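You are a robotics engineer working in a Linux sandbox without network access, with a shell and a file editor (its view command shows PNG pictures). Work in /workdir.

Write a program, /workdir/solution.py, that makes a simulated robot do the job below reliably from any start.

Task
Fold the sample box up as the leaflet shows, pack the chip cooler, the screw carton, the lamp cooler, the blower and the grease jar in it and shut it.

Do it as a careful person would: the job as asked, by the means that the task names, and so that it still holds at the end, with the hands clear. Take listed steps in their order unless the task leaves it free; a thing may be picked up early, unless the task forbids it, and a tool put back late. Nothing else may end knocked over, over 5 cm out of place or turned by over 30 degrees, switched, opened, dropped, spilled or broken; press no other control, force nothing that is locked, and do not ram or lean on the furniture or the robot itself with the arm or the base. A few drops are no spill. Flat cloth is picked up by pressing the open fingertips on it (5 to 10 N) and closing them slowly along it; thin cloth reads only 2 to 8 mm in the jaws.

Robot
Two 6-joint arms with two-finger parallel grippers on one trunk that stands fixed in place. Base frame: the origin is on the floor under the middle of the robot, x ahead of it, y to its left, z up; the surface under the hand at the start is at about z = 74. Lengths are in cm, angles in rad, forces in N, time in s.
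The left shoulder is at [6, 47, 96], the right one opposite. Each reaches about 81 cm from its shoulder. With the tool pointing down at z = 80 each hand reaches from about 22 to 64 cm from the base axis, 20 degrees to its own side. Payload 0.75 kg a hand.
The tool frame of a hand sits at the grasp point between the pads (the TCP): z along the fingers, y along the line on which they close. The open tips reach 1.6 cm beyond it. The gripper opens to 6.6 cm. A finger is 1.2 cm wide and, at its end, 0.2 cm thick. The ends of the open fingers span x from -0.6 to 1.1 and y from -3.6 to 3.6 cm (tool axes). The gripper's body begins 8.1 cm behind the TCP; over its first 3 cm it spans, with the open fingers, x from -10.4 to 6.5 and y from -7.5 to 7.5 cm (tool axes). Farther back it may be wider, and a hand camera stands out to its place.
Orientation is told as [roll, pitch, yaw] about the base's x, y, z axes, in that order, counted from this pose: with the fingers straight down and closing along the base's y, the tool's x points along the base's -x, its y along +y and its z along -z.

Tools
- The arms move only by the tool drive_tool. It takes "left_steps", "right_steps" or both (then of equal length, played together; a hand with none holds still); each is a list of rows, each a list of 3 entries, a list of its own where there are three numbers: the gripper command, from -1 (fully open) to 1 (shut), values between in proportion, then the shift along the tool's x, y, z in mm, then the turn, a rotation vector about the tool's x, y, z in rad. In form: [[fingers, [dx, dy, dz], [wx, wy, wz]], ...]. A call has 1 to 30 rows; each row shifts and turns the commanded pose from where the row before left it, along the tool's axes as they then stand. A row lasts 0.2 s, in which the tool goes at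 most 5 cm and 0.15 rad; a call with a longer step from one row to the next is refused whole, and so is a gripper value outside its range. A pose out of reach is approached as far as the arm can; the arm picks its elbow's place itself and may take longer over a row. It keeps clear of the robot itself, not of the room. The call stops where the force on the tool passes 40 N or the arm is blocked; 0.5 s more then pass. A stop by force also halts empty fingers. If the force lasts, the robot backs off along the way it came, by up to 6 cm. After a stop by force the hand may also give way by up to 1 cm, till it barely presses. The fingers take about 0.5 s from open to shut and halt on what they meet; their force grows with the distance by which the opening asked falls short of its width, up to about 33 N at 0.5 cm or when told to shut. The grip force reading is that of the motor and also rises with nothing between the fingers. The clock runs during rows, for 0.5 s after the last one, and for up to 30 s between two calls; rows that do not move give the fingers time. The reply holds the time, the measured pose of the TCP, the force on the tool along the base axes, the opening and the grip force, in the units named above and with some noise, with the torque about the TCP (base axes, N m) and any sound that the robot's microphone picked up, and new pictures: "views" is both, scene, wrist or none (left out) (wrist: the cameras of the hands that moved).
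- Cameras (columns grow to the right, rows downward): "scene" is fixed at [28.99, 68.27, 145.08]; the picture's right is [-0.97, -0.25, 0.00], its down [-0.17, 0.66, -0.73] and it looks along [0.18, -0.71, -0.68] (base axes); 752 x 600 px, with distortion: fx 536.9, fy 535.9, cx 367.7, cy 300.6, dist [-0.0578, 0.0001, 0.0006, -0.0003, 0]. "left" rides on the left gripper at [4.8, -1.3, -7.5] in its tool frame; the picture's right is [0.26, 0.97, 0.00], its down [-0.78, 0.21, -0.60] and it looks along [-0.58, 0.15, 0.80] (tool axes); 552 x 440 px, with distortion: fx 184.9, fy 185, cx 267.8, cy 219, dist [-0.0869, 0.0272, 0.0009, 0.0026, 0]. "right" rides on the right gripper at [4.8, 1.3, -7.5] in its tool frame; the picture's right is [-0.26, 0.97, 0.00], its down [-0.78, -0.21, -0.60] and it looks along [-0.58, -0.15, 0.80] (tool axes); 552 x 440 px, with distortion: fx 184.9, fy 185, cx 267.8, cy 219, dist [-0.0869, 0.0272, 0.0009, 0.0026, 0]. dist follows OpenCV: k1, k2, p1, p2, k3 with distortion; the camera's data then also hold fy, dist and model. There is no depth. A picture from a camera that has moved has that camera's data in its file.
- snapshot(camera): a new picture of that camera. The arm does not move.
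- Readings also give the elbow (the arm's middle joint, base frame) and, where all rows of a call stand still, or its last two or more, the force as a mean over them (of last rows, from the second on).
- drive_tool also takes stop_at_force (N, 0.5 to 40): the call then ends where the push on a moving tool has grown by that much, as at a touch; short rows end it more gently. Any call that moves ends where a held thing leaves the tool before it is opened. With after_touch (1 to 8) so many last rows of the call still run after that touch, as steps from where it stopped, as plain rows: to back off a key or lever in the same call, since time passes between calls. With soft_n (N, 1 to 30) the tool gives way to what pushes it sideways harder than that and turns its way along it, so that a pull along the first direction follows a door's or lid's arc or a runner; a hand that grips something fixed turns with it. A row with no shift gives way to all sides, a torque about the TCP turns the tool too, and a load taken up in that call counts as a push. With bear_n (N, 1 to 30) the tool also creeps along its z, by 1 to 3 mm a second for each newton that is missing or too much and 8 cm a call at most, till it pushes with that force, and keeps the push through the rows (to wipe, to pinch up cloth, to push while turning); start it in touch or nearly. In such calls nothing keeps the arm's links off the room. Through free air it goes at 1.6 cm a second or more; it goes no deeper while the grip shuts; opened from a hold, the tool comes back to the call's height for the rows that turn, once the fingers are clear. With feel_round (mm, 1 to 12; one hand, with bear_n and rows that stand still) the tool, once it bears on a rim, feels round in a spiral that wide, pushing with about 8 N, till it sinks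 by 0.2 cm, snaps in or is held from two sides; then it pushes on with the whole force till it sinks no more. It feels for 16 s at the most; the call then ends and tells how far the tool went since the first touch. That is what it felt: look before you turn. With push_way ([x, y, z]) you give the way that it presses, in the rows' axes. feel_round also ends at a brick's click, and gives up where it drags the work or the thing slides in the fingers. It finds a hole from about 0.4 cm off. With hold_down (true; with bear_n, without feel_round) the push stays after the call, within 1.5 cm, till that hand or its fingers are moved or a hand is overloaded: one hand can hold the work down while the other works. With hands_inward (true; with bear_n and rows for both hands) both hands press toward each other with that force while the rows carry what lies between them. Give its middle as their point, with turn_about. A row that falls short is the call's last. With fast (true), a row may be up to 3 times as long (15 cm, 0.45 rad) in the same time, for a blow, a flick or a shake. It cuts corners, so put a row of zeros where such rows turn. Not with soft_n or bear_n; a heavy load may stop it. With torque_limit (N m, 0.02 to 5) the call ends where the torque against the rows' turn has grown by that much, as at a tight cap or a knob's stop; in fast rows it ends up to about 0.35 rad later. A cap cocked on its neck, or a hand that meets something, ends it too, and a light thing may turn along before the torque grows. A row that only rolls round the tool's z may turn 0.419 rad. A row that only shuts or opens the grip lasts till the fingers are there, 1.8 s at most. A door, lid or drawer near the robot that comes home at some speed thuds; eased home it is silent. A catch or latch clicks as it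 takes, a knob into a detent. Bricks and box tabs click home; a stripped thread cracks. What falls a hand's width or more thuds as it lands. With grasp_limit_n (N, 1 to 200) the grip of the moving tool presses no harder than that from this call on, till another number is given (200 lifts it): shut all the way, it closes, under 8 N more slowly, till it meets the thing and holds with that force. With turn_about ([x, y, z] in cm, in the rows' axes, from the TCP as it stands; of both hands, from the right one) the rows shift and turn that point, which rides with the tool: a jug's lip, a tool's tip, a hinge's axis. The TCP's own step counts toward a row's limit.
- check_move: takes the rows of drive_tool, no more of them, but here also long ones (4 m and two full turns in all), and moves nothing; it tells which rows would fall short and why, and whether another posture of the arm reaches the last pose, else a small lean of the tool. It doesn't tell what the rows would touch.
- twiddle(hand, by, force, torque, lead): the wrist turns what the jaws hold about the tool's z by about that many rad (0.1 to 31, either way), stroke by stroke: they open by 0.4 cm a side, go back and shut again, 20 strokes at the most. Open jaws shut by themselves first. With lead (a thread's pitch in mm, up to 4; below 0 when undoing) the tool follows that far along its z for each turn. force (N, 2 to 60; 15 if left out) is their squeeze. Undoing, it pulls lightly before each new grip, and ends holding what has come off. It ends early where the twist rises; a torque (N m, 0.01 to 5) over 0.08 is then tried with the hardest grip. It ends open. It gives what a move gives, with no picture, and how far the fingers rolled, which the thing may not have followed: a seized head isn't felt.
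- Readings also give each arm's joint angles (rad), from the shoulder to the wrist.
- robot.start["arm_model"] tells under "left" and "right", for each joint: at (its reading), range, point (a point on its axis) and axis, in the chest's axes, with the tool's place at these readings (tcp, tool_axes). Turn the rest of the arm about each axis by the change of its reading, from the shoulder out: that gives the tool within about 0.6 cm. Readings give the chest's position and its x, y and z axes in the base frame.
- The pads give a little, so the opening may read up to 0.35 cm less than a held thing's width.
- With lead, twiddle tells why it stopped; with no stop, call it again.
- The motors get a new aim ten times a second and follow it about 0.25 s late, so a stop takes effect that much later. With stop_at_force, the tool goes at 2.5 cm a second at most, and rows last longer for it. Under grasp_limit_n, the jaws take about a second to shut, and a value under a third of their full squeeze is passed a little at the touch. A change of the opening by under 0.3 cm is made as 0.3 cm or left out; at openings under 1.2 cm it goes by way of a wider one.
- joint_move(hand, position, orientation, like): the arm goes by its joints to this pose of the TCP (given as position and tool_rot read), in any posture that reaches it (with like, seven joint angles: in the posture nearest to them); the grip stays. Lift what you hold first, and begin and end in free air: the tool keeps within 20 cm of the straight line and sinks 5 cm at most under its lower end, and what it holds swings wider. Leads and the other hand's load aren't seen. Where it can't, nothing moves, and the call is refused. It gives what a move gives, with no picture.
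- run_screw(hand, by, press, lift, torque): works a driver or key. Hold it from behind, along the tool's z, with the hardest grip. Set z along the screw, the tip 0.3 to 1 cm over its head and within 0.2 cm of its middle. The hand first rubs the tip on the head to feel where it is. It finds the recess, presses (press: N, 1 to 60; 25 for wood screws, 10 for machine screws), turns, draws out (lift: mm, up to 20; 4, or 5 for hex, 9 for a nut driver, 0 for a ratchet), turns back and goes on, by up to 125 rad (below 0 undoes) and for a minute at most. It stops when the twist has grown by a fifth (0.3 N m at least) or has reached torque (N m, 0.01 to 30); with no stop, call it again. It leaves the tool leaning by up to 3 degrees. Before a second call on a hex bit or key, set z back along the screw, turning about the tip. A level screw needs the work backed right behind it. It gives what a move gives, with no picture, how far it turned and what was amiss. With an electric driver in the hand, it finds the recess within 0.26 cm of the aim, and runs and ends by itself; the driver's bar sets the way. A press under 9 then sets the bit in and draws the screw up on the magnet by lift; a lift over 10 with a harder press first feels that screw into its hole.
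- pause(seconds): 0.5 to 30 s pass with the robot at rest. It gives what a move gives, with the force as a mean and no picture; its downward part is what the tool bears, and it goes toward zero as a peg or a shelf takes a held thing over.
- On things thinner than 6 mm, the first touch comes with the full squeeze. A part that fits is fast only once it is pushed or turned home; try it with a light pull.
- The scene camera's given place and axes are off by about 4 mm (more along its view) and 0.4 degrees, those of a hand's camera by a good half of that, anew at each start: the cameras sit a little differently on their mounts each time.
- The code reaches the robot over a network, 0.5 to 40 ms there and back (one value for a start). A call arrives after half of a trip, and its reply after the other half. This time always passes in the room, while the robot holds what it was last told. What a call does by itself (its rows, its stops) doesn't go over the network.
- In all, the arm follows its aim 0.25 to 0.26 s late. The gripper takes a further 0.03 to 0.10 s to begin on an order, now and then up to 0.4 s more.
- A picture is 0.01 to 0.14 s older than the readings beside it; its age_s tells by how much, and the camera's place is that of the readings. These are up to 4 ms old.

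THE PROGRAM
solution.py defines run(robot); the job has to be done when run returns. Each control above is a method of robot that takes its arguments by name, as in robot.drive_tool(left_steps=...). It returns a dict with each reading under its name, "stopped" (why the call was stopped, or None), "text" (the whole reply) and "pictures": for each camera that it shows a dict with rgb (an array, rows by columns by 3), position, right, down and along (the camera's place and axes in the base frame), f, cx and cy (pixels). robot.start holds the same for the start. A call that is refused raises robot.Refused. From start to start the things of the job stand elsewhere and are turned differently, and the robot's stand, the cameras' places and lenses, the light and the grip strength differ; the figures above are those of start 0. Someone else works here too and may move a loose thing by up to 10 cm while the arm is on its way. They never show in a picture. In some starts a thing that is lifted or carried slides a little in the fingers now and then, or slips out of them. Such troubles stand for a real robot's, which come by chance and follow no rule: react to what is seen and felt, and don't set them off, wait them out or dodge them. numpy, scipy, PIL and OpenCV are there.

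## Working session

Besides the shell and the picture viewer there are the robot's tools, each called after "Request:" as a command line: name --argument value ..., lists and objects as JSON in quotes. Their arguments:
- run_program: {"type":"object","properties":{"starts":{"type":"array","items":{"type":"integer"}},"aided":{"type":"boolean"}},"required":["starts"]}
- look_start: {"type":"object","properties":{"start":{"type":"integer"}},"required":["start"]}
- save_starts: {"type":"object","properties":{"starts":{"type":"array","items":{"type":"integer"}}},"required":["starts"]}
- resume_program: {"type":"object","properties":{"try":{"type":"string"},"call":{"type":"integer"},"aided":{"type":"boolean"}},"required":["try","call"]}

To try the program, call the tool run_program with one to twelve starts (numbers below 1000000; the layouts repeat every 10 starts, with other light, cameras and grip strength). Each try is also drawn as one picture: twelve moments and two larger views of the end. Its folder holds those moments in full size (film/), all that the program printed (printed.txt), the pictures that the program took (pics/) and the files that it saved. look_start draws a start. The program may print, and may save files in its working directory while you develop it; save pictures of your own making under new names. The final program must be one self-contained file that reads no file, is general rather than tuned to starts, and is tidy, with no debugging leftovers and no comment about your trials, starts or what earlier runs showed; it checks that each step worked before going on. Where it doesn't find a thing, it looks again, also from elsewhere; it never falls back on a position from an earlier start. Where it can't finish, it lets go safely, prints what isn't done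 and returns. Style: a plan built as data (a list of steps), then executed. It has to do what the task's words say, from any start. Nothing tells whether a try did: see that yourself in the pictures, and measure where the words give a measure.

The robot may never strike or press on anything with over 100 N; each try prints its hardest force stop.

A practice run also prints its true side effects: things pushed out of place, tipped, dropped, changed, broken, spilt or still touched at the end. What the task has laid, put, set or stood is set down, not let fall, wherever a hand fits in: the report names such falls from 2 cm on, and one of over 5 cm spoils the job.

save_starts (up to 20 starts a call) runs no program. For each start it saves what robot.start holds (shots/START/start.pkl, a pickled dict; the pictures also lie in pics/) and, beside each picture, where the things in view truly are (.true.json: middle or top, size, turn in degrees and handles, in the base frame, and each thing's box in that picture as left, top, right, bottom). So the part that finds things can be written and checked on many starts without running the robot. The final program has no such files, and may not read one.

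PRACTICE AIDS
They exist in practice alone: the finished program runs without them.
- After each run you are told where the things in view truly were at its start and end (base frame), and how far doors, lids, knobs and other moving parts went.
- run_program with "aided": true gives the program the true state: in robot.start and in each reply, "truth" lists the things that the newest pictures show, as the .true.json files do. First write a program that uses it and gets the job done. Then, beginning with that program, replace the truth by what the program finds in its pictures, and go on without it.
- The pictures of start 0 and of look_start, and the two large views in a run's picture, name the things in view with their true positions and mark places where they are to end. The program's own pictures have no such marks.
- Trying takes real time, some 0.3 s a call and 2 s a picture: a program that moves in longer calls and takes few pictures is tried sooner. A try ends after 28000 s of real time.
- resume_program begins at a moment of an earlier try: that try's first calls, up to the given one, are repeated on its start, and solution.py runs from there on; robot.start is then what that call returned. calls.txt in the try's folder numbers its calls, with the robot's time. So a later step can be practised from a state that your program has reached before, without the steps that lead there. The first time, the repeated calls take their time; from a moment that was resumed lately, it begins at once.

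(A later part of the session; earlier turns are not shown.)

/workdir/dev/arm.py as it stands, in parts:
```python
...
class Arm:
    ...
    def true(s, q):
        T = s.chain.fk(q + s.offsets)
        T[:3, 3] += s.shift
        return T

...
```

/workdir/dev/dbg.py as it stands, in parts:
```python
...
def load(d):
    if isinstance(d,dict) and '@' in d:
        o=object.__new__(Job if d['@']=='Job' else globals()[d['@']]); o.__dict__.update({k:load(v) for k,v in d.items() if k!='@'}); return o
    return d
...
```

```bash
cd /workdir/dev; cat walls.py lid.py plan.py dbg.py dry.py n
```

```text
def on_inner(front, curl, d, off=0.0):
    """Where a point lies across the front crease: d along the inner wall and off its outer face."""
    rim = np.interp(curl, [0, 26, 123, 180], [0, 12, 14, 75])
    a = np.radians([front, front + rim, front + curl, front + curl - 90])
    return np.array([np.cos(a), np.sin(a)]) @ [WALL, 0.67, d, off]


def pinch_inner(front, curl):
    return *on_inner(front, curl, 2.9), front + curl - 90, 0


def squeeze_inner(front, curl, lean):
    """The station at which one fingertip bears on the inner wall and the other on the front wall."""
    u, w = on_inner(front, curl, 3.4, CARD / 2)
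    a = rad(front)
    return u, w, lean, min(5.5, (CARD / 2 - u * math.sin(a) + w * math.cos(a)) / math.sin(a - rad(lean)))


class Builder(Folder):
    """The folds for which one hand holds the box down while the other works."""

    def slants(s, arm, at, tilts):
        """Ways of pointing a hand at a place, from about the side of its shoulder."""
        azimuth = math.degrees(math.atan2(*(at - arm.chain.S)[1::-1]))
        return [frame(lean(azimuth + turn, tilt), lean(azimuth + turn + roll, 90))
                for tilt in tilts for turn in (-50, -25, 0, 25, 50) for roll in (0, 45, 90, 135, 180, 225, 270, 315)]

    def hold(s, arm, y, work):
        """Presses the box's floor on the table with shut fingertips, clear of the other hand's poses."""
        other, things = s.other(arm), s.things(['base'])
        swept = np.vstack([np.vstack([xf(T, hand_points(other.side)), arm_line(other, other.joints(T, None)[0])]) for T in work])

        def cost(T):
            return strain(arm, T, things) + short_of(body_gap(T, arm.side, swept), 6, 1.5) + short_of(finger_gap(T, 0, things), 1.5, 0.7) + \
                short_of(cdist(arm_line(arm, arm.joints(T, None)[0]), swept).min(), 10, 2) + 3 * (1 + T[2, 2])
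        spots = xf(s.box.pose, [[x, y, FLOOR] for x in (-2, 1)])
        T = min((tip_pose(R, p) for p in spots for R in s.slants(arm, p, (10, 22, 34))), key=cost)
        note('hold', arm.hand, round(cost(T), 1), 'tilt', round(math.degrees(math.acos(-T[2, 2]))))
        T = inv(s.box.pose) @ T
        s.go(arm, raised(s.box.pose @ T, 8), width=0, rest=1)
        s.look(arm)
        T = s.box.pose @ T
        T = raised(T, 0.5 * abs(T[2, 0]) + 0.2 * abs(T[2, 1]))
        s.rig.move({arm: raised(T, 1.0)}, free=True)
        s.rig.move({arm: T}, speed=0.4)
        s.rig.move({arm: [T] * 3}, push={arm: [0, 0, -20]})
        where(s, arm, 'held')

    def unhold(s, arm):
        s.rig.move({arm: [arm.aim] * 2}, push={arm: [0, 0, 0]})
        s.rig.move({arm: raised(arm.aim, 8)})

    def ear_sweep(s, name, R, first, last):
        """Tool poses that take a fingertip round with an ear's outer face."""
        spot = np.sign(np.mean(OUTLINES[IX[name]], 0)) * [HX + 2.8, 12.7]
        return [tip_pose(R, xf(s.box.frames(**{name: a})[IX[name]], [*spot, -0.8])) for a in np.linspace(first, last, 2 + int(abs(last - first) / 20))]

    def fold_ears(s, end, rest):
        """Turns in the two ears at one end of the box."""
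        arm, names, ways = s.right if end == 'front' else s.left, ['far_' + end, 'near_' + end], {}
        inward = s.box.pose[:3, 1] * (1 if end == 'front' else -1)
        for name in names:
            things, spots = s.things([name]), [T[:3, 3] for T in s.ear_sweep(name, np.eye(3), -15, 130)[::2]]

            def cost(R):
                poses = [tip_pose(R, p + TIP) for p in spots]
                return sum(strain(arm, T, things) + short_of(finger_gap(T, 0, things), 1.0, 0.5) for T in poses) + \
                    strain(arm, backed(poses[0], 7)) + 6 * abs(R[:, 2] @ s.box.pose[:3, 0]) + 2 * short_of(R[:, 2] @ inward, 0.55, 0.3)
            ways[name] = min(s.slants(arm, spots[1], (25, 35, 45)), key=cost)
            note('ear', name, round(cost(ways[name]), 1), np.round(s.box.pose[:3, :3].T @ ways[name], 1).T.tolist())
        s.hold(s.other(arm), 5.0 if end == 'front' else -5.0, [T for n in names for T in s.ear_sweep(n, ways[n], -15, 130)[::2]])
        for name in names:
            bend = bend_for(rest) - 5
            for attempt in range(4):
                path = s.ear_sweep(name, ways[name], s.box[name] - 18, bend)
                s.go(arm, backed(path[0], 6), width=0)
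                s.rig.move({arm: path}, speed=1.2)
                where(s, arm, name)
                back = s.ear_sweep(name, ways[name], bend, rest - 20)
                s.rig.move({arm: back + [raised(back[-1], 7)]}, speed=2.5, rest=1)
                s.box.expect(name, rest, 20)
                s.box.expect(PANELS[name][0], s.box[PANELS[name][0]], 4)
                s.look(arm, slid=0.5)
                if s.box[name] > rest - 7:
                    break
                bend = min(bend + 8, 168)
            else:
                raise Failed(f'the {name} ear does not stay in')
        s.unhold(s.other(arm))

    def set_upright(s, name):
        """Pinches a side upright once more, so that it stays as steep as its crease allows."""
        s.take_wall(s.left, [name])
        s.leave_wall(s.left)
        s.look(s.left)

    def front_path(s, at, flip, stations, finger):
        H = crease(s.box.frames(), 'front', at)
        return [astride(H, *station, flip, finger) for station in stations]

    def front_stance(s, spots, stations, finger):
        things = s.things(['front', 'rim', 'inner'])

        def cost(option):
            path = s.front_path(*option, stations, finger)
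            return 3 * effort(s.right, path, things) + 0.02 * option[0] ** 2
        best = min([(at, flip) for at in spots for flip in FLIPS], key=cost)
        note('front', best, round(cost(best), 1))
        return best

    def scoop_front(s):
        """Tips the box by its near side so that a finger gets under the front flap, and pinches the flap."""
        arm = s.right
        scoop = [(13.5, 0.9, -45, 6), (9.3, 0.9, -45, 6), (*on_inner(20, 25, 2.9, CARD / 2), -45, 6)]
        stance = s.front_stance((-5, -3), scoop + [pinch_inner(5, 60), pinch_inner(5, 110)], 1)
        for attempt in range(4):
            s.go(arm, raised(s.front_path(*stance, scoop[:1], 1)[0], 5), width=6)
            _, T = s.take_wall(s.left, ['near'])
            hinge = crease(s.box.frames(), 'far', 0)
            s.rig.move({s.left: hinge @ pose(ry(rad(13 + 2 * attempt)), [0, 0, 0]) @ inv(hinge) @ T}, speed=1.2)
            s.rig.move({arm: s.front_path(*stance, scoop[:2], 1)}, speed=1.2, rest=1, views='scene')
            where(s, arm, 'under')
            s.rig.move({arm: s.front_path(*stance, scoop[2:], 1), s.left: T}, speed=1.0)
            s.rig.move({arm: s.front_path(*stance, [pinch_inner(20, 25)] * 4, 1)}, width=np.linspace(4.5, 0, 4), grasp_limit_n=200, rest=1, views='scene')
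            where(s, arm, 'pinched')
            s.leave_wall(s.left)
            if arm.gap > 0.08:
                for name, angle in (('front', 20), ('rim', 12), ('inner', 12)):
                    s.box.expect(name, angle, 8)
                return stance
            s.rig.move({arm: backed(arm.aim, 6)}, width=6)
            s.look(arm, s.left)
        raise Failed('the front flap could not be lifted off the table')

    def raise_front(s, place):
        """Creases the rim and the front wall by the pinched flap, and lets it back to where it stays."""
        arm, stance = s.right, s.scoop_front()
        path = [pinch_inner(*a) for a in ((20, 25), (8, 60), (5, 85), (5, 110), (15, 75), (40, 60), (65, 50), (32, 55))]
        s.box.state[:3] = place
        s.rig.move({arm: s.front_path(*stance, path[:5], 1)}, speed=1.5)
        where(s, arm, 'curled')
        s.hold(s.left, 4.0, s.front_path(*stance, path[4:7], 1))
        stance = xf(inv(s.box.pose) @ arm.aim, TIP)[0], stance[1]
        s.rig.move({arm: s.front_path(*stance, path[5:7], 1)}, speed=1.2)
        where(s, arm, 'upright')
        s.rig.move({arm: s.front_path(*stance, path[7:], 1)}, speed=1.6)
        s.rig.move({arm: arm.aim}, width=3, rest=1)
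        s.rig.move({arm: backed(arm.aim, 5)}, rest=1)
        for name, angle in (('front', 30), ('rim', 5), ('inner', 40)):
            s.box.expect(name, angle, 10)
        s.look(arm, slid=0.5)

    def roll_front(s):
        """Rolls the inner wall over the ears as the front wall rises, and squeezes it till its tabs click home."""
        arm = s.right
        rise = [(*on_inner(f, c, d, off), -50, g) for f, c, d, off, g in ((s.box['front'], 45, 1.3, 1.2, 0), (s.box['front'], 45, 1.3, 0.2, 0), (50, 48, 1.2, 0.2, 0), (70, 50, 1.4, 0.2, 3), (84, 54, 2.4, 0.2, 4.4))]
        rise += [squeeze_inner(*a) for a in ((88, 60, -52), (89, 78, -46), (90, 92, -38))]
        down = [squeeze_inner(*a) for a in ((90, 115, -26), (90, 135, -16), (90, 155, -8), (90, 178, 0))]
        stance = 4.0, -1
        if not s.left.push.any():
            s.hold(s.left, 4.0, s.front_path(*stance, rise[::2], -1))
        s.go(arm, backed(s.front_path(*stance, rise[:1], -1)[0], 5), width=0, rest=1)
        s.rig.move({arm: s.front_path(*stance, rise[:-2], -1)}, width=[g[3] for g in rise[:-2]], speed=1.0, grasp_limit_n=200)
        s.rig.move({arm: s.front_path(*stance, rise[-2:], -1)}, width=[g[3] for g in rise[-2:]], speed=1.0, push={arm: [0, 0, -6]})
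        where(s, arm, 'level')
        for name, angle in (('front', 90), ('rim', 9), ('inner', 80), ('near_front', 92), ('far_front', 92)):
            s.box.expect(name, angle, 4)
        poses = s.front_path(*stance, down, -1)
        s.unhold(s.left)
        s.take_wall(s.left, ['far'])
        s.leave_wall(s.left)
        s.take_wall(s.left, ['near'], lambda handle, T: crowding(s.left, T, arm, poses[-1:]))
        s.rig.move({arm: poses}, width=[g[3] for g in down], speed=1.0, rest=1)
        for squeeze in range(6):
            s.rig.move({arm: poses[-1]}, width=0, rest=2, push={arm: [0, 0, 0]})
            where(s, arm, 'shut')
            if arm.gap < 1.0:
                break
        s.leave_wall(s.left)
        for name, angle in (('rim', 55), ('inner', 122), ('near', 88), ('far', 88)):
            s.box.expect(name, angle, 4)

    def rim_press(s, pinch):
        """The easiest pose in which the left fingertips press on the rim beside the right hand's pinch, and its cost."""
        poses = [s.box.pose @ tip_pose(frame(lean(0, slant), [flip, 0, 0]), [x, 0.45 - HY, WALL + 0.6])
                 for x in (-8, -6.5) for slant in (4, 12, 20, 28) for flip in FLIPS]
        costs = [strain(s.left, P) + crowding(s.left, P, s.right, [pinch]) for P in [s.left.pressing(T, 13 * (T[:3, 2] + [0, 0, -1])) for T in poses]]
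        return poses[np.argmin(costs)], min(costs)

    def seat_front(s, place):
        """Presses the rim down, beside the light pinch that keeps the inner wall in, till both tabs click."""
        left, right = s.left, s.right
        s.drag(right, place)
        (T, cost), clicks = s.rim_press(right.aim), s.rig.clicks
        note('press', round(cost, 1), np.round(T[:3, 2], 2))
        s.go(left, raised(T, 3), width=0)
        for attempt in range(5):
            spot = moved(T, s.box.pose[:3, 1] * (0, 0, 0.4, -0.4, 0)[attempt])
            s.rig.move({left: raised(spot, 1.5)}, push={left: [0, 0, 0]})
            s.rig.move({left: raised(spot, 0.3)}, speed=0.7)
            s.rig.move({left: [spot] * 3}, push={left: (11 + attempt / 2) * (T[:3, 2] + [0, 0, -1])})
            s.rig.move({right: right.aim}, width=1.4, grasp_limit_n=200, push={right: [0, 0, -4]}, rest=2)
            where(s, left, 'pressed')
            for width, limit in ((0, 7), (1.5, 200), (0, 200)):
                if s.rig.clicks < clicks + 2:
                    s.rig.move({right: right.aim}, width=width, grasp_limit_n=limit, rest=2)
                    where(s, right, f'jaws {width}')
            if s.rig.clicks >= clicks + 2:
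                break
        s.rig.move({left: raised(spot, 4)}, push={left: [0, 0, 0]})
        s.leave_wall(right)
        if s.rig.clicks < clicks + 2:
            raise Failed('the tabs of the front wall did not click')
        for name, angle in (('front', 89.5), ('rim', 81), ('inner', 98.5), ('near', 89), ('far', 89), ('near_front', 89.6), ('far_front', 89.6)):
            s.box.expect(name, angle, 0)
        s.look(left, right, slid=0.5)
# flap: (where along its crease it is worked, how far out it is pinched, how far the finger's edge leads its middle)
LID_FLAPS = {'near_wing': (26.4, 2.6, 1.1), 'far_wing': (26.4, 2.6, 1.1), 'tuck': (0.0, 1.9, 0.1)}


class Lidder(Builder):
    """The work on the lid, for which the right hand holds the box by its front wall."""

    def tipped(s, T, angle):
        hinge = crease(s.box.frames(), 'front', 0)
        return hinge @ pose(ry(rad(angle)), [0, 0, 0]) @ inv(hinge) @ T

    def lid_scoop(s, flip):
        """Tool poses in which the lower fingertip goes under the lid's end and takes it up."""
        stations = [(28.5, 0.9, -45), (23, 0.9, -45)] + [(23 * math.cos(rad(a)) + 0.3, 23 * math.sin(rad(a)), 0.4 * a - 50) for a in (12, 28, 44, 60, 76, 94)]
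        return [astride(crease(s.box.frames(), 'back', 0), *station, 6, flip, 1) for station in stations]

    def raise_lid(s, place):
        """Tips the box forward so that a finger gets under the lid, and bends the back wall upright."""
        left, right = s.left, s.right
        s.take_wall(right, ['front'], lambda handle, T: 2 * effort(right, [T, s.moved_with_box(T, place)]))
        s.drag(right, place)
        grip = right.aim
        flip = min(FLIPS, key=lambda f: effort(left, s.lid_scoop(f)))
        note('lid', flip, round(effort(left, s.lid_scoop(flip)), 1))
        for attempt in range(3):
            s.go(left, backed(s.lid_scoop(flip)[0], 6), width=6, rest=1)
            s.look(left)
            path = s.lid_scoop(flip)
            s.rig.move({right: s.tipped(grip, 7 + 2 * attempt), left: path[0]}, speed=1.0, rest=1)
            s.rig.move({left: path[1]}, speed=1.2, views='both')
            where(s, left, 'under')
            s.rig.move({left: path[2], right: grip}, speed=1.5)
            s.rig.move({left: path[3:]}, speed=2.0, rest=2, views='scene')
            where(s, left, 'up')
            s.rig.move({left: path[-2:3:-1] + [backed(path[4], 7)]}, speed=2.5, rest=1)
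            s.box.expect('back', 45, 25)
            s.box.expect('lid', 0, 5)
            s.box.expect('tuck', 0, 5)
            s.look(left, slid=0.5)
            if s.box['back'] > 30:
                return
        raise Failed('the lid could not be raised')

    def flap_frame(s, name, flip, **angles):
        """A lid flap's crease, and in it the tool's axes when it points down the lid with the jaws across it."""
        F = s.box.frames(**angles)
        H = crease(F, name, LID_FLAPS[name][0])
        return H, frame(-H[:3, :3].T @ F[IX['lid'], :3, 1], [0, 0, flip])

    def flap_turn(s, name, flip):
        """Tool poses in which the pinched flap is turned up; the lid sinks meanwhile where that spares the wrist."""
        path = []
        for share in np.linspace(0, 1, 6):
            sink = share * (s.box['back'] - 25) * (name == 'tuck')
            (H, R), turn = s.flap_frame(name, flip, back=s.box['back'] - sink), ry(-rad(s.box[name] + share * (105 - s.box[name])))
            path.append(H @ tip_pose(turn @ R, turn[:, 0] * LID_FLAPS[name][1]))
        return path

    def flap_squeeze(s, name, flip):
        """Tool poses and openings in which one finger takes a raised flap on round and the other backs the lid."""
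        (H, R), path, gaps = s.flap_frame(name, flip), [], []
        for angle, slack, off in ((s.box[name], 2.5, 2.0), (s.box[name], 2.5, 0.2), (96, 2.3, 0.2), (112, 0.5, 0.2), (135, 0.4, 0.2), (165, 0.3, 0.2)):
            u, w = 3.0 * math.cos(rad(angle)), 3.0 * math.sin(rad(angle))
            path.append(H @ tip_pose(R, [u + off + LID_FLAPS[name][2], 0, (w - slack) / 2]))
            gaps.append(w + slack)
        return path, gaps

    def fold_flap(s, name, rest):
        """Bends a wing or the tuck flat against the lid, so that it springs back to a right angle."""
        arm = s.left
        for attempt in range(6):
            if s.box[name] > rest:
                return
            turn = s.box[name] < 42

            def poses(flip):
                return s.flap_turn(name, flip) if turn else s.flap_squeeze(name, flip)[0]
            flip = min(FLIPS, key=lambda f: effort(arm, poses(f)) + 0.05 * abs(arm.joints(poses(f)[0], None)[0][5] - arm.q[5]))
            note('flap', name, turn, flip, round(effort(arm, poses(flip)), 1))
            s.go(arm, backed(poses(flip)[0], 10 if name != 'tuck' else 5), width=5, rest=1)
            s.look(arm, slid=0.5)
            if turn:
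                path = poses(flip)
                s.rig.move({arm: path[0]}, speed=1.5)
                s.rig.move({arm: path[:1] * 4}, width=np.linspace(3.6, 0, 4), grasp_limit_n=200, rest=1, views='wrist')
                where(s, arm, 'pinched')
                s.rig.move({arm: path[1:]}, speed=1.5, rest=2)
                where(s, arm, 'turned')
                s.rig.move({arm: path[-2:2:-1]}, speed=2)
                s.rig.move({arm: path[3]}, width=2.0, rest=1)
                s.box.expect(name, 55, 20)
            else:
                path, gaps = s.flap_squeeze(name, flip)
                s.rig.move({arm: path[:3]}, width=gaps[:3], speed=1.5, views='wrist')
                where(s, arm, 'square')
                s.rig.move({arm: path[3:]}, width=gaps[3:], speed=0.7)
                for squeeze in range(2):
                    s.rig.move({arm: path[-1]}, width=0, rest=4)
                    where(s, arm, 'squeezed')
                s.rig.move({arm: path[-2:1:-1] + [path[0]]}, width=gaps[-2:1:-1] + [5], speed=1.0)
                s.box.expect(name, 88, 20)
            s.rig.move({arm: backed(arm.aim, 10 if name != 'tuck' else 5)}, speed=2.5, rest=1)
            s.box.expect('back', s.box['back'], 8)
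            s.box.expect('lid', s.box['lid'], 5)
            s.box.expect('tuck', s.box['tuck'], max(5, s.box.doubt[3 + IX['tuck']]))
            s.look(arm, slid=0.5)
        raise Failed(f'the {name} does not stay bent')
class Job(Lidder):
    pass


SIDES, ENDS, FRONT, SEAT, LID = (42, 20, 3), (40, 10, 0), (39, 4, -5), (42, 1, -15), (41, 2, 0)
PLAN = [
    ('survey',),
    ('fold_side', 'near', 28),
    ('fold_side', 'near', 82, SIDES),
    ('fold_side', 'far', 82, SIDES),
    ('move_box', ENDS),
    ('fold_ears', 'front', 88),
    ('fold_ears', 'back', 88),
    ('set_upright', 'far'),
    ('raise_front', FRONT),
    ('roll_front',),
    ('seat_front', SEAT),
    ('raise_lid', LID),
    ('fold_flap', 'near_wing', 84),
    ('fold_flap', 'far_wing', 84),
    ('fold_flap', 'tuck', 80),
]
import pickle,base64,zlib
TN={'near':'left side','far':'right side','near_front':'left front ear','far_front':'right front ear','near_back':'left back ear','far_back':'right back ear','front':'front wall','rim':'wall top','inner':'inner wall','back':'back wall','lid':'lid','near_wing':'left lid wing','far_wing':'right lid wing','tuck':'lid flap'}
TQ=np.zeros(15); TB=[0,0,0]; SHOTS=[]; BENCH=[]
def tq(r):
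    for t in r.get('truth',[]):
        if t['name']=='sample box': TB[:]=[*t['centre'][:2],t['yaw']]
        for k,v in TN.items():
            if t['name']=='sample box '+v: TQ[IX[k]]=t['now']
    return TQ
SH=dict(zip(NAMES,'B n f nF fF nB fB F R I K L nW fW T'.split()))
def angles(q): return ' '.join(f"{SH[n]}{v:.0f}" for n,v in zip(NAMES,q) if abs(v)>1)
LINES=[]; TEXT=[]
def note(*a):
    line=f"{BENCH[0].rig.last['time_s']:.0f} "+' '.join(map(str,a)); LINES.append(line)

def seen(s,sights,count,share,tries):
    q=tq(s.rig.robot.lasttruth); b=s.box.state
    note(f"look#{len(SHOTS)} {count} {share:.2f}{'' if tries==1 else ' x%d'%tries} {np.round(b[:3],1)} {angles(b[3:])} | d{np.round(b[:3]-TB,1)} {angles(q)}")
    SHOTS.append(dict(state=b.copy(),doubt=s.box.doubt.copy(),truth=(list(TB),q.copy()),views=[dict(png=cv2.imencode('.png',v.view.rgb)[1],T=v.view.T,K=v.view.K,d=v.view.d) for v in sights]))
def tell(s,a,H,flip,tag):
    T=inv(H)@a.now; i,o=[xf(T,[.38,k*flip*a.gap/2,1.6])[::2] for k in(-1,1)]; r=s.rig.last
    note(f"{tag} {np.round(i,1)} {np.round(o,1)} gap{a.gap} g{r[a.hand+'_grip_force']} F{np.round(a.force)}",angles(tq(r)),np.round(TB,1),'STOP' if r['stopped'] else '')
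def torques(s,a,tag):
    r=s.rig.last; J=a.chain.jacobian(a.q); tau=J[:3].T@a.force/100+J[3:].T@np.array(r[a.hand+'_torque']); qc=a.chain.ik(a.cmd,a.q)[0]
    note(tag,'tau',np.round(tau,2),'K*dq',np.round((a.q-qc)*a.STIFF,2),'g',np.round(a.weight(a.q)[1:5],1),'way',a.way,'lever',np.round(J[2,1:3]),'err',np.round((a.q-a.q_aim)*1e3))
def where(s,a,tag):
    r=s.rig.last; B=inv(s.box.pose)
    note(f"{tag} {a.hand[0]} tip{np.round(xf(B@a.now,TIP),1)} err{np.round(xf(B@a.now,TIP)-xf(B@a.aim,TIP),1)} gap{a.gap} g{r[a.hand+'_grip_force']} F{np.round(a.force)}",angles(tq(r)),np.round(TB,1),'STOP' if r['stopped'] else '')
class Spy:
    def __init__(s,robot): s.robot=robot; s.start=robot.start; s.Refused=robot.Refused; s.lasttruth={}
    def __getattr__(s,k):
        f=getattr(s.robot,k)
        def call(**kw):
            r=f(**kw)
            if 'truth' in r: s.lasttruth=r; tq(r)
            if r.get('stopped'): note('STOP',r['stopped'][:90])
            odd={a:b for a,b in r.items() if a not in s.start and a not in('stopped','truth','text','pictures','taken') and 'mean' not in a and 'allow' not in a}
            if odd: note('ODD',k,str(odd)[:250])
            return r
        return call
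def dump(o):
    if isinstance(o,(Arm,Rig,Bench,Box,Chain)): return {'@':type(o).__name__,**{k:dump(v) for k,v in o.__dict__.items() if k not in('robot','last','left','right','arms')}}
    return o
def checkpoint(s,k):
    pickle.dump(dict(step=k,time=s.rig.last['time_s'],bench=dump(s),arms={h:dump(a) for h,a in s.rig.arms.items()},TQ=TQ,TB=TB),open(f'ck{k}.pkl','wb'))
def load(d):
    if isinstance(d,dict) and '@' in d:
        o=object.__new__(Job if d['@']=='Job' else globals()[d['@']]); o.__dict__.update({k:load(v) for k,v in d.items() if k!='@'}); return o
    return d
def restore(robot,blob):
    c=pickle.loads(zlib.decompress(base64.b64decode(blob))); s=load(c['bench']); g=s.rig
    g.robot,g.last,g.arms=robot,robot.start,{h:load(a) for h,a in c['arms'].items()}
    g.clicks=getattr(g,'clicks',0); s.left,s.right=g.left,g.right=g.arms['left'],g.arms['right']; TQ[:]=c['TQ']; TB[:]=c['TB']
    for a in g.arms.values(): a.update(robot.start); a.finger=0; a.unsure=bool(np.abs(a.push).sum()==0 and (a.width>6 or a.now[2,3]>84))
    return s,c['step']
def run(robot):
    np.set_printoptions(suppress=True,linewidth=200)
    robot=Spy(robot)
    s,k0=restore(robot,BLOB) if BLOB else (Job(robot),0)
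    BENCH[:]=[s]; SHOTS.clear(); LINES.clear()
    try:
        for k,(name,*args) in list(enumerate(PLAN))[k0:UNTIL]:
            note('==',k,name,*args); getattr(s,name)(*args); checkpoint(s,k+1)
    except Failed as e: print('FAILED',e)
    finally:
        pickle.dump(SHOTS,open('shots.pkl','wb')); open('notes.txt','w').write('\n'.join(LINES)+'\n')
        if VERBOSE: print('\n'.join(LINES[-3:]))
import os
HERE=os.path.dirname(os.path.abspath(__file__))
exec(open(HERE+"/off.py").read())
exec(open(HERE+"/dbg.py").read())
OUT=[]
def note(*a): OUT.append(' '.join(map(str,a)))
def where(*a): pass
tell=where
def bench(run,k):
    raw=open(rundir(run)+f'/ck{k}.pkl','rb').read()
    s,_=restore(Fake(1),base64.b64encode(zlib.compress(raw)))
    def move(paths,width=None,push=None,**o):
        for a,p in paths.items():
            a.q=a.q_aim=a.joints(p[-1] if isinstance(p,list) else p,None)[0]
            if push and a in push: a.push=np.array(push[a],float)
        return dict(stopped=None)
    s.rig.move=move; s.rig.settle=lambda a:None; s.look=lambda *a,**k:1; s.go=lambda a,T,**k:move({a:T})
    for a in (s.left,s.right): a.gap=0.2
    return s
#!/bin/bash
# prints notes of the latest (or given) run
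d=$(ls -d /workdir/runs/${1:-}* | tail -1); echo $d; cut -c1-${W:-190} $d/notes.txt | sed 's/np.float64//g; s/  */ /g; s/\[ /[/g; s/ \]/]/g; s/stopped in row/row/; s/: the force on the tool passed its limit at 40 N.*//'
```

```bash
cd /workdir; python3 -c "
import json,glob
f=sorted(glob.glob('shots/1/**/*scene*.true.json',recursive=True))[0]
for t in json.load(open(f)) if isinstance(json.load(open(f)),list) else json.load(open(f)).values(): print(t)
" | cut -c1-330; W=170 dev/n 064 | tail -42
```

```text
0.0
[{'name': 'sample box', 'centre': [42.0, 3.9, 74.1], 'size': [20.3, 17.3, 0.3], 'yaw': 13.0, 'tilt': 0, 'foot_top_z': [74.0, 74.3], 'box': [309, 301, 427, 379]}, {'name': 'chip cooler', 'centre': [36.5, -21.9, 75.2], 'size': [5.0, 5.0, 2.5], 'yaw': -65.0, 'tilt': 0, 'foot_top_z': [74.0, 76.5], 'box': [418, 241, 447, 266]}, {'nam
1004 look#2 564 0.85 [41.9 1.7 -15.2] n89 f89 nF90 fF90 nB83 fB85 F90 R81 I98 | d[-0.2 -0.1 -0.2] n89 f89 nF90 fF89 nB82 fB85 F90 R79 I100
1004 == 11 raise_lid (41, 2, 0)
1004 take ('front', 2, -1, 0) 5.4
1006 look#3 354 0.94 [41.8 1.7 -15.4] n89 f89 nF90 fF90 nB83 fB86 F90 R81 I98 | d[-0.3 -0.1 -0.4] n89 f89 nF90 fF89 nB82 fB85 F90 R79 I100
1010 took r tip[1.9 -8.6 1.6] err[-0.1 -0.2 -0.3] gap0.84 g25.6 F[-1. -2. 4.] n89 f89 nF90 fF89 nB82 fB85 F90 R79 I101 [42. 1.6 -15.] 
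1012 lid 1 0.2
1021 look#4 430 0.79 [41.4 2.3 -0.1] n89 f89 nF90 fF90 nB83 fB86 F90 R81 I98 | d[-0.2 0.1 -0.1] n89 f89 nF90 fF90 nB82 fB85 F90 R79 I102
1024 under l tip[-0. 29.7 3.5] err[-0. 0.2 0.3] gap6.0 g0.0 F[10. 0. -7.] n89 f89 nF90 fF90 nB82 fB85 F90 R78 I102 [41.4 2. 0.] 
1031 up l tip[0.1 4.5 23.8] err[0.1 0.1 0.2] gap6.02 g0.3 F[-13. 16. -6.] n89 f89 nF90 fF90 nB82 fB85 F90 R78 I103 L22 T2 [41.6 2.2 0.] 
1034 look#5 356 0.68 x10 [41.3 2.3 0.1] n89 f89 nF90 fF90 nB82 fB86 F90 R81 I98 K27 L2 T4 | d[-0.3 0.2 0.1] n89 f89 nF90 fF90 nB82 fB85 F90 R76 I104 K24 L22 T1
1040 look#6 312 0.84 [41.4 2.1 0.1] n89 f89 nF90 fF90 nB82 fB86 F90 R81 I98 K26 L3 T1 | d[-0.2 -0.1 0.1] n89 f89 nF90 fF90 nB82 fB85 F90 R76 I104 K24 L22 T1
1045 under l tip[-0. 29.6 3.4] err[-0. 0.1 0.3] gap6.0 g0.0 F[11. 1. -8.] n89 f89 nF90 fF90 nB82 fB85 F90 R76 I104 K24 L7 T1 [41.4 1.9 0.] 
1051 up l tip[0.2 4.4 23.5] err[0.2 -0. -0.1] gap5.99 g0.1 F[-14. 16. -7.] n89 f89 nF90 fF90 nB82 fB85 F90 R76 I104 K90 L21 T1 [41.6 2.2 0.] 
1054 look#7 336 0.68 x10 [41.3 2.2 -0.1] n89 f89 nF90 fF90 nB82 fB86 F90 R81 I98 K29 L9 T2 | d[-0.3 0. -0.1] n89 f89 nF90 fF90 nB82 fB85 F90 R76 I104 K31 L7 T1
1061 look#8 182 0.74 x10 [41.3 2.1 -0.3] n89 f89 nF90 fF90 nB81 fB86 F90 R81 I98 K29 L8 | d[-0.3 -0.1 -0.3] n89 f89 nF90 fF90 nB83 fB85 F90 R76 I104 K31 L7 T1
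1067 under l tip[-0.1 29.6 3.4] err[-0.1 0.1 0.2] gap6.0 g0.0 F[9. 1. -7.] n89 f89 nF90 fF90 nB83 fB85 F90 R76 I104 K31 L7 T1 [41.3 1.9 0.] 
1074 up l tip[-0. 4.5 23.7] err[-0. 0.1 0.1] gap5.99 g0.0 F[-9. 11. -4.] n89 f89 nF90 fF90 nB83 fB85 F90 R76 I104 K90 L21 T1 [41.4 2.1 0.] 
1077 look#9 298 0.66 x10 [41.2 2.5 0.1] n89 f89 nF90 fF90 nB82 fB86 F90 R81 I98 K45 L-6 T6 | d[-0.2 0.4 0.1] n89 f89 nF90 fF90 nB83 fB85 F90 R76 I105 K34 L7 T1
1077 == 12 fold_flap near_wing 84
1077 flap near_wing True -1 0.0
1083 look#10 243 0.52 x10 [41.2 2.2 -0.2] n89 f89 nF90 fF90 nB83 fB86 F90 R81 I98 K42 L-4 T6 | d[-0.2 0. -0.2] n89 f89 nF90 fF90 nB83 fB85 F90 R76 I105 K34 L7 T1
1090 pinched l tip[-12.3 22.4 11.4] err[-0. 0. 0.1] gap0.21 g25.6 F[-7. 3. 2.] n89 f89 nF90 fF90 nB83 fB85 F90 R76 I105 K34 L6 T1 [41.4 2.2 0.] 
1095 turned l tip[-9.4 21. 13.] err[-0.4 0.2 -0.2] gap0.21 g25.8 F[-13. 4. 2.] n89 f89 nF90 fF90 nB83 fB85 F90 R76 I105 K34 L4 nW102 T-21 [41.4 2.1 0.] 
1101 look#11 365 0.69 x10 [41.2 2.2 0.3] n89 f89 nF90 fF90 nB83 fB86 F90 R81 I98 K39 L1 nW52 T-7 | d[-0.2 0.1 0.3] n89 f89 nF90 fF90 nB83 fB85 F90 R76 I105 K36 L4 nW5
1101 flap near_wing False -1 0.0
1109 look#12 250 0.58 x10 [41.2 2. 0.] n89 f89 nF90 fF90 nB82 fB86 F90 R81 I98 K37 L2 nW51 T-3 | d[-0.3 -0.2 0.] n89 f89 nF90 fF90 nB83 fB85 F90 R76 I105 K36 L4 nW5
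1115 square l tip[-10.9 22.4 11.4] err[-0.3 0.1 0.1] gap5.3 g0.1 F[-12. 2. 4.] n89 f89 nF90 fF90 nB83 fB85 F90 R76 I105 K36 L9 nW83 T-7 [41.6 2.2 -1.] 
1119 squeezed l tip[-8.3 22.7 11.3] err[-0.2 0.3 0.1] gap0.0 g20.6 F[-13. 4. 5.] n89 f89 nF90 fF90 nB83 fB85 F90 R76 I105 K36 L12 nW84 T-7 [42.5 2. -5.] 
1120 squeezed l tip[-8.2 22.7 11.3] err[-0.2 0.2 0.1] gap0.0 g20.5 F[-11. 4. 5.] n89 f89 nF90 fF90 nB83 fB85 F90 R76 I105 K36 L12 nW85 T-7 [42.5 2. -5.] 
1124 look#13 258 0.67 x10 [41.9 2. -3.] n89 f89 nF90 fF90 nB82 fB86 F90 R81 I98 K37 L6 nW51 T-6 | d[-0.2 -0.1 -0.] n89 f89 nF90 fF90 nB83 fB85 F90 R76 I105 K36 L8 nW5
1124 flap near_wing False -1 0.0
1130 look#14 252 0.66 x10 [41.8 2. -2.8] n89 f89 nF90 fF90 nB82 fB86 F90 R81 I98 K37 L6 nW50 T-4 | d[-0.3 -0.1 0.2] n89 f89 nF90 fF90 nB83 fB85 F90 R76 I105 K36 L8 nW5
1137 square l tip[-11. 21.9 12.] err[-0.4 0.2 0.1] gap5.28 g0.3 F[-13. 3. 3.] n89 f89 nF90 fF90 nB83 fB85 F90 R76 I105 K36 L9 nW86 T-7 [42.1 2.1 -3.] 
1140 squeezed l tip[-8.3 22.2 12.] err[-0.2 0.4 0.1] gap0.29 g26.2 F[-14. 9. 7.] n89 f89 nF90 fF90 nB83 fB85 F90 R76 I105 K36 L12 nW128 T-6 [42.9 1.9 -7.] 
1142 squeezed l tip[-8.3 22.2 12.] err[-0.2 0.4 0.1] gap0.27 g25.9 F[-12. 9. 8.] n89 f89 nF90 fF90 nB83 fB85 F90 R76 I105 K36 L11 nW130 T-6 [43. 1.9 -7.] 
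1146 look#15 230 0.62 x10 [41.9 2. -3.1] n89 f89 nF90 fF90 nB82 fB85 F90 R81 I98 K37 L6 nW70 T-3 | d[-0.3 -0.1 -0.1] n89 f89 nF90 fF90 nB83 fB85 F90 R76 I105 K36 L8 nW7
1146 flap near_wing False -1 0.0
1152 look#16 236 0.63 x10 [41.8 1.9 -2.6] n89 f89 nF90 fF90 nB82 fB85 F90 R81 I98 K36 L6 nW71 T-3 | d[-0.3 -0.2 0.4] n89 f89 nF90 fF90 nB83 fB85 F90 R76 I105 K36 L8 nW7
1157 square l tip[-10.9 22. 11.8] err[-0.2 0.1 0.] gap5.28 g0.2 F[-12. 2. 4.] n89 f89 nF90 fF90 nB83 fB85 F90 R76 I105 K36 L8 nW93 T-6 [42. 2.1 -3.] 
1161 squeezed l tip[-8.4 22.4 11.7] err[-0.3 0.5 -0.] gap0.23 g25.9 F[-14. 8. 6.] n89 f89 nF90 fF90 nB83 fB85 F90 R76 I105 K36 L2 nW157 T-6 [42.8 1.9 -6.] 
1162 squeezed l tip[-8.4 22.4 11.7] err[-0.3 0.5 -0.] gap0.21 g26.5 F[-12. 8. 5.] n89 f89 nF90 fF90 nB83 fB85 F90 R76 I105 K36 L2 nW158 T-6 [42.8 1.9 -6.] 
1167 look#17 255 0.68 x10 [41.9 2. -3.] n89 f89 nF90 fF90 nB81 fB85 F90 R81 I98 K36 L5 nW86 T-4 | d[-0.3 -0.1 0.] n89 f89 nF90 fF90 nB83 fB85 F90 R75 I105 K36 L6 nW8
```

View /workdir/start0/pics/000_scene.png

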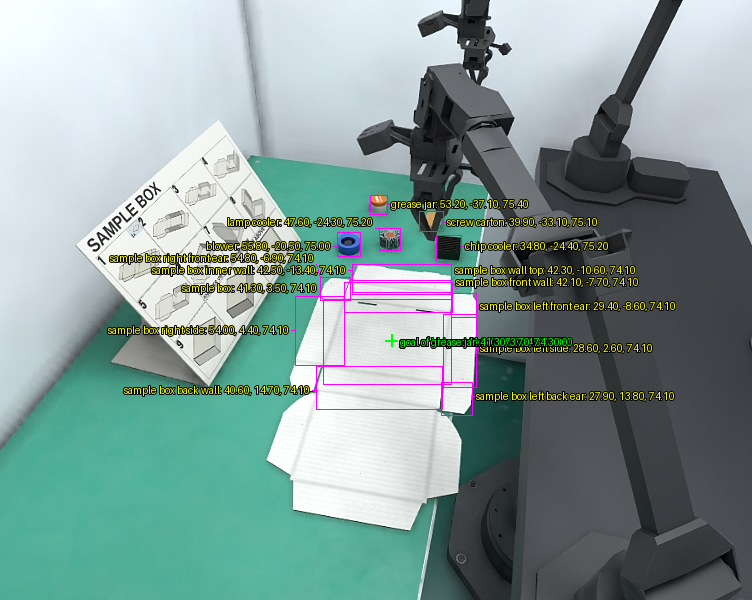

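```bash
cd /workdir; python3 -c "
import json,glob
f=sorted(glob.glob('shots/1/**/*scene*.true.json',recursive=True))[0]
d=json.load(open(f))
for k,v in d.items():
    if isinstance(v,list):
        for t in v: print(t)
" | cut -c1-260; cat dev/off.py; cat dev/show.py
```

```text
{'name': 'sample box', 'centre': [42.0, 3.9, 74.1], 'size': [20.3, 17.3, 0.3], 'yaw': 13.0, 'tilt': 0, 'foot_top_z': [74.0, 74.3], 'box': [309, 301, 427, 379]}
{'name': 'chip cooler', 'centre': [36.5, -21.9, 75.2], 'size': [5.0, 5.0, 2.5], 'yaw': -65.0, 'tilt': 0, 'foot_top_z': [74.0, 76.5], 'box': [418, 241, 447, 266]}
{'name': 'sample box inside', 'top': [42.0, 4.0, 74.3], 'size': [17.6, 13.6], 'yaw': 13.0}
{'name': 'screw carton', 'centre': [42.6, -34.2, 75.1], 'size': [5.5, 3.6, 2.2], 'yaw': -107.0, 'tilt': 0, 'foot_top_z': [74.0, 76.2], 'box': [407, 205, 431, 228]}
{'name': 'lamp cooler', 'centre': [46.3, -25.4, 75.2], 'size': [4.6, 4.6, 2.4], 'yaw': -98.0, 'tilt': 0, 'foot_top_z': [74.0, 76.4], 'box': [383, 225, 403, 246]}
{'name': 'blower', 'centre': [60.3, -19.6, 75.0], 'size': [5.1, 5.0, 2.0], 'yaw': -125.0, 'tilt': 0, 'foot_top_z': [74.0, 76.0], 'box': [315, 227, 337, 250]}
{'name': 'grease jar', 'centre': [57.0, -35.9, 75.4], 'size': [3.8, 3.8, 2.8], 'yaw': -105.0, 'tilt': 0, 'foot_top_z': [74.0, 76.8], 'box': [355, 191, 371, 209]}
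{'name': 'sample box left side', 'centre': [29.6, 1.0, 74.1], 'moves': 'turns', 'axis': [-0.22, 0.97, 0.0], 'pivot': [32.1, 1.6, 74.1], 'now': 0.0, 'shut_open': [90.0, 0.0], 'box': [425, 308, 455, 380]}
{'name': 'sample box left back ear', 'centre': [27.1, 11.9, 74.1], 'handles': [[27.6, 14.3, 74.1]], 'moves': 'turns', 'axis': [0.97, 0.22, 0.0], 'pivot': [27.7, 9.1, 74.1], 'now': 0.0, 'shut_open': [90.0, 0.0], 'box': [427, 376, 455, 407]}
{'name': 'sample box left front ear', 'centre': [32.1, -9.9, 74.1], 'handles': [[33.6, -11.9, 74.1]], 'moves': 'turns', 'axis': [-0.97, -0.22, 0.0], 'pivot': [31.4, -7.1, 74.1], 'now': -0.0, 'shut_open': [90.0, 0.0], 'box': [429, 287, 452, 309]}
{'name': 'sample box back wall', 'centre': [39.5, 14.8, 74.1], 'moves': 'turns', 'axis': [0.97, 0.22, 0.0], 'pivot': [40.1, 12.3, 74.1], 'now': -0.0, 'shut_open': [90.0, 0.0], 'box': [305, 369, 425, 403]}
{'name': 'sample box front wall', 'centre': [44.5, -7.1, 74.1], 'moves': 'turns', 'axis': [-0.97, -0.22, 0.0], 'pivot': [43.9, -4.6, 74.1], 'now': -0.0, 'shut_open': [90.0, 0.0], 'box': [324, 282, 428, 307]}
{'name': 'sample box wall top', 'centre': [45.2, -9.9, 74.1], 'moves': 'turns', 'axis': [-0.97, -0.22, 0.0], 'pivot': [45.1, -9.5, 74.1], 'now': -0.0, 'shut_open': [90.0, 0.0], 'box': [329, 281, 426, 288]}
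{'name': 'sample box left lid wing', 'centre': [25.6, 23.0, 74.1], 'handles': [[23.9, 23.8, 74.1]], 'moves': 'turns', 'axis': [-0.22, 0.97, 0.0], 'pivot': [27.7, 23.1, 74.1], 'now': 0.0, 'shut_open': [90.0, 0.0], 'box': [420, 406, 449, 492]}
{'name': 'sample box inner wall', 'centre': [45.8, -12.6, 74.1], 'handles': [[46.2, -14.3, 74.1]], 'moves': 'turns', 'axis': [-0.97, -0.22, 0.0], 'pivot': [45.2, -10.2, 74.1], 'now': -0.0, 'shut_open': [90.0, 0.0], 'box': [330, 265, 426, 287]}
{'name': 'sample box lid', 'centre': [37.1, 25.3, 74.1], 'moves': 'turns', 'axis': [0.97, 0.22, 0.0], 'pivot': [38.9, 17.3, 74.1], 'now': -0.0, 'shut_open': [90.0, 0.0], 'box': [289, 394, 423, 497]}
import os
HERE=os.path.dirname(os.path.abspath(__file__))
for f in open(HERE+'/parts.txt').read().split(): exec(compile(open(HERE+'/'+f+'.py').read(),f+'.py','exec'))
import pickle,time,json,sys,glob
from PIL import Image
np.set_printoptions(linewidth=200,suppress=True,precision=2)
def note(*a): print(*a)
def draw(sight,F,k=2):
    v=sight.view; im=cv2.resize(v.rgb,None,fx=k,fy=k,interpolation=cv2.INTER_CUBIC)
    def dots(uv,c):
        for p in uv:
            if np.all(np.abs(p)<3000): cv2.circle(im,(int((p[0]+.5)*k),int((p[1]+.5)*k)),1,c,-1)
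    for i,P in enumerate(OUTLINES):
        Q=np.array([[*(a+(b-a)*t),0] for a,b in sides_of(P)[:len(P)] for t in np.linspace(0,1,14)]); uv,ok=v.sees(xf(F[i],Q)); dots(uv[ok],(255,0,255))
    m=np.abs(sight.misses(F))<2; n=len(sight.edge)
    e=v.proj(sight.eye+sight.edge*20); dots(e[m[:n]],(0,0,255)); dots(e[~m[:n]],(255,0,0))
    b=v.proj(sight.eye+sight.brown*20); dots(b[m[n:]],(0,255,255)); dots(b[~m[n:]],(255,255,0))
    return im
def sheet(ims,out='/tmp/m.png',cols=2,w=700):
    h=int(w*.8); rows=(len(ims)+cols-1)//cols; M=np.zeros((rows*h,cols*w,3),np.uint8)
    for j,im in enumerate(ims): M[j//cols*h:j//cols*h+h,j%cols*w:j%cols*w+w]=cv2.resize(im,(w,h),interpolation=cv2.INTER_AREA)
    Image.fromarray(M).save(out)
def rundir(r): return glob.glob(f'{HERE}/../runs/{r}*')[0]
def shots(r): return pickle.load(open(rundir(r)+'/shots.pkl','rb'))
def toview(d):
    T,K=d['T'],d['K']
    return View(dict(rgb=cv2.imdecode(d['png'],1),right=T[:3,0],down=T[:3,1],along=T[:3,2],position=T[:3,3],f=K[0,0],fy=K[1,1],cx=K[0,2],cy=K[1,2],dist=d['d']))
class Fake:
    def __init__(s,k=0): s.start=pickle.load(open(f'{HERE}/../shots/{k}/start.pkl','rb'))
from off import *
S=shots(sys.argv[1]); ims=[]
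for k in sys.argv[2:]:
    d=S[int(k)]; b=Box(d['state'][:3]); b.state=d['state']
    ims+=[draw(Sight(toview(v)),b.frames()) for v in d['views']]
sheet(ims)
```

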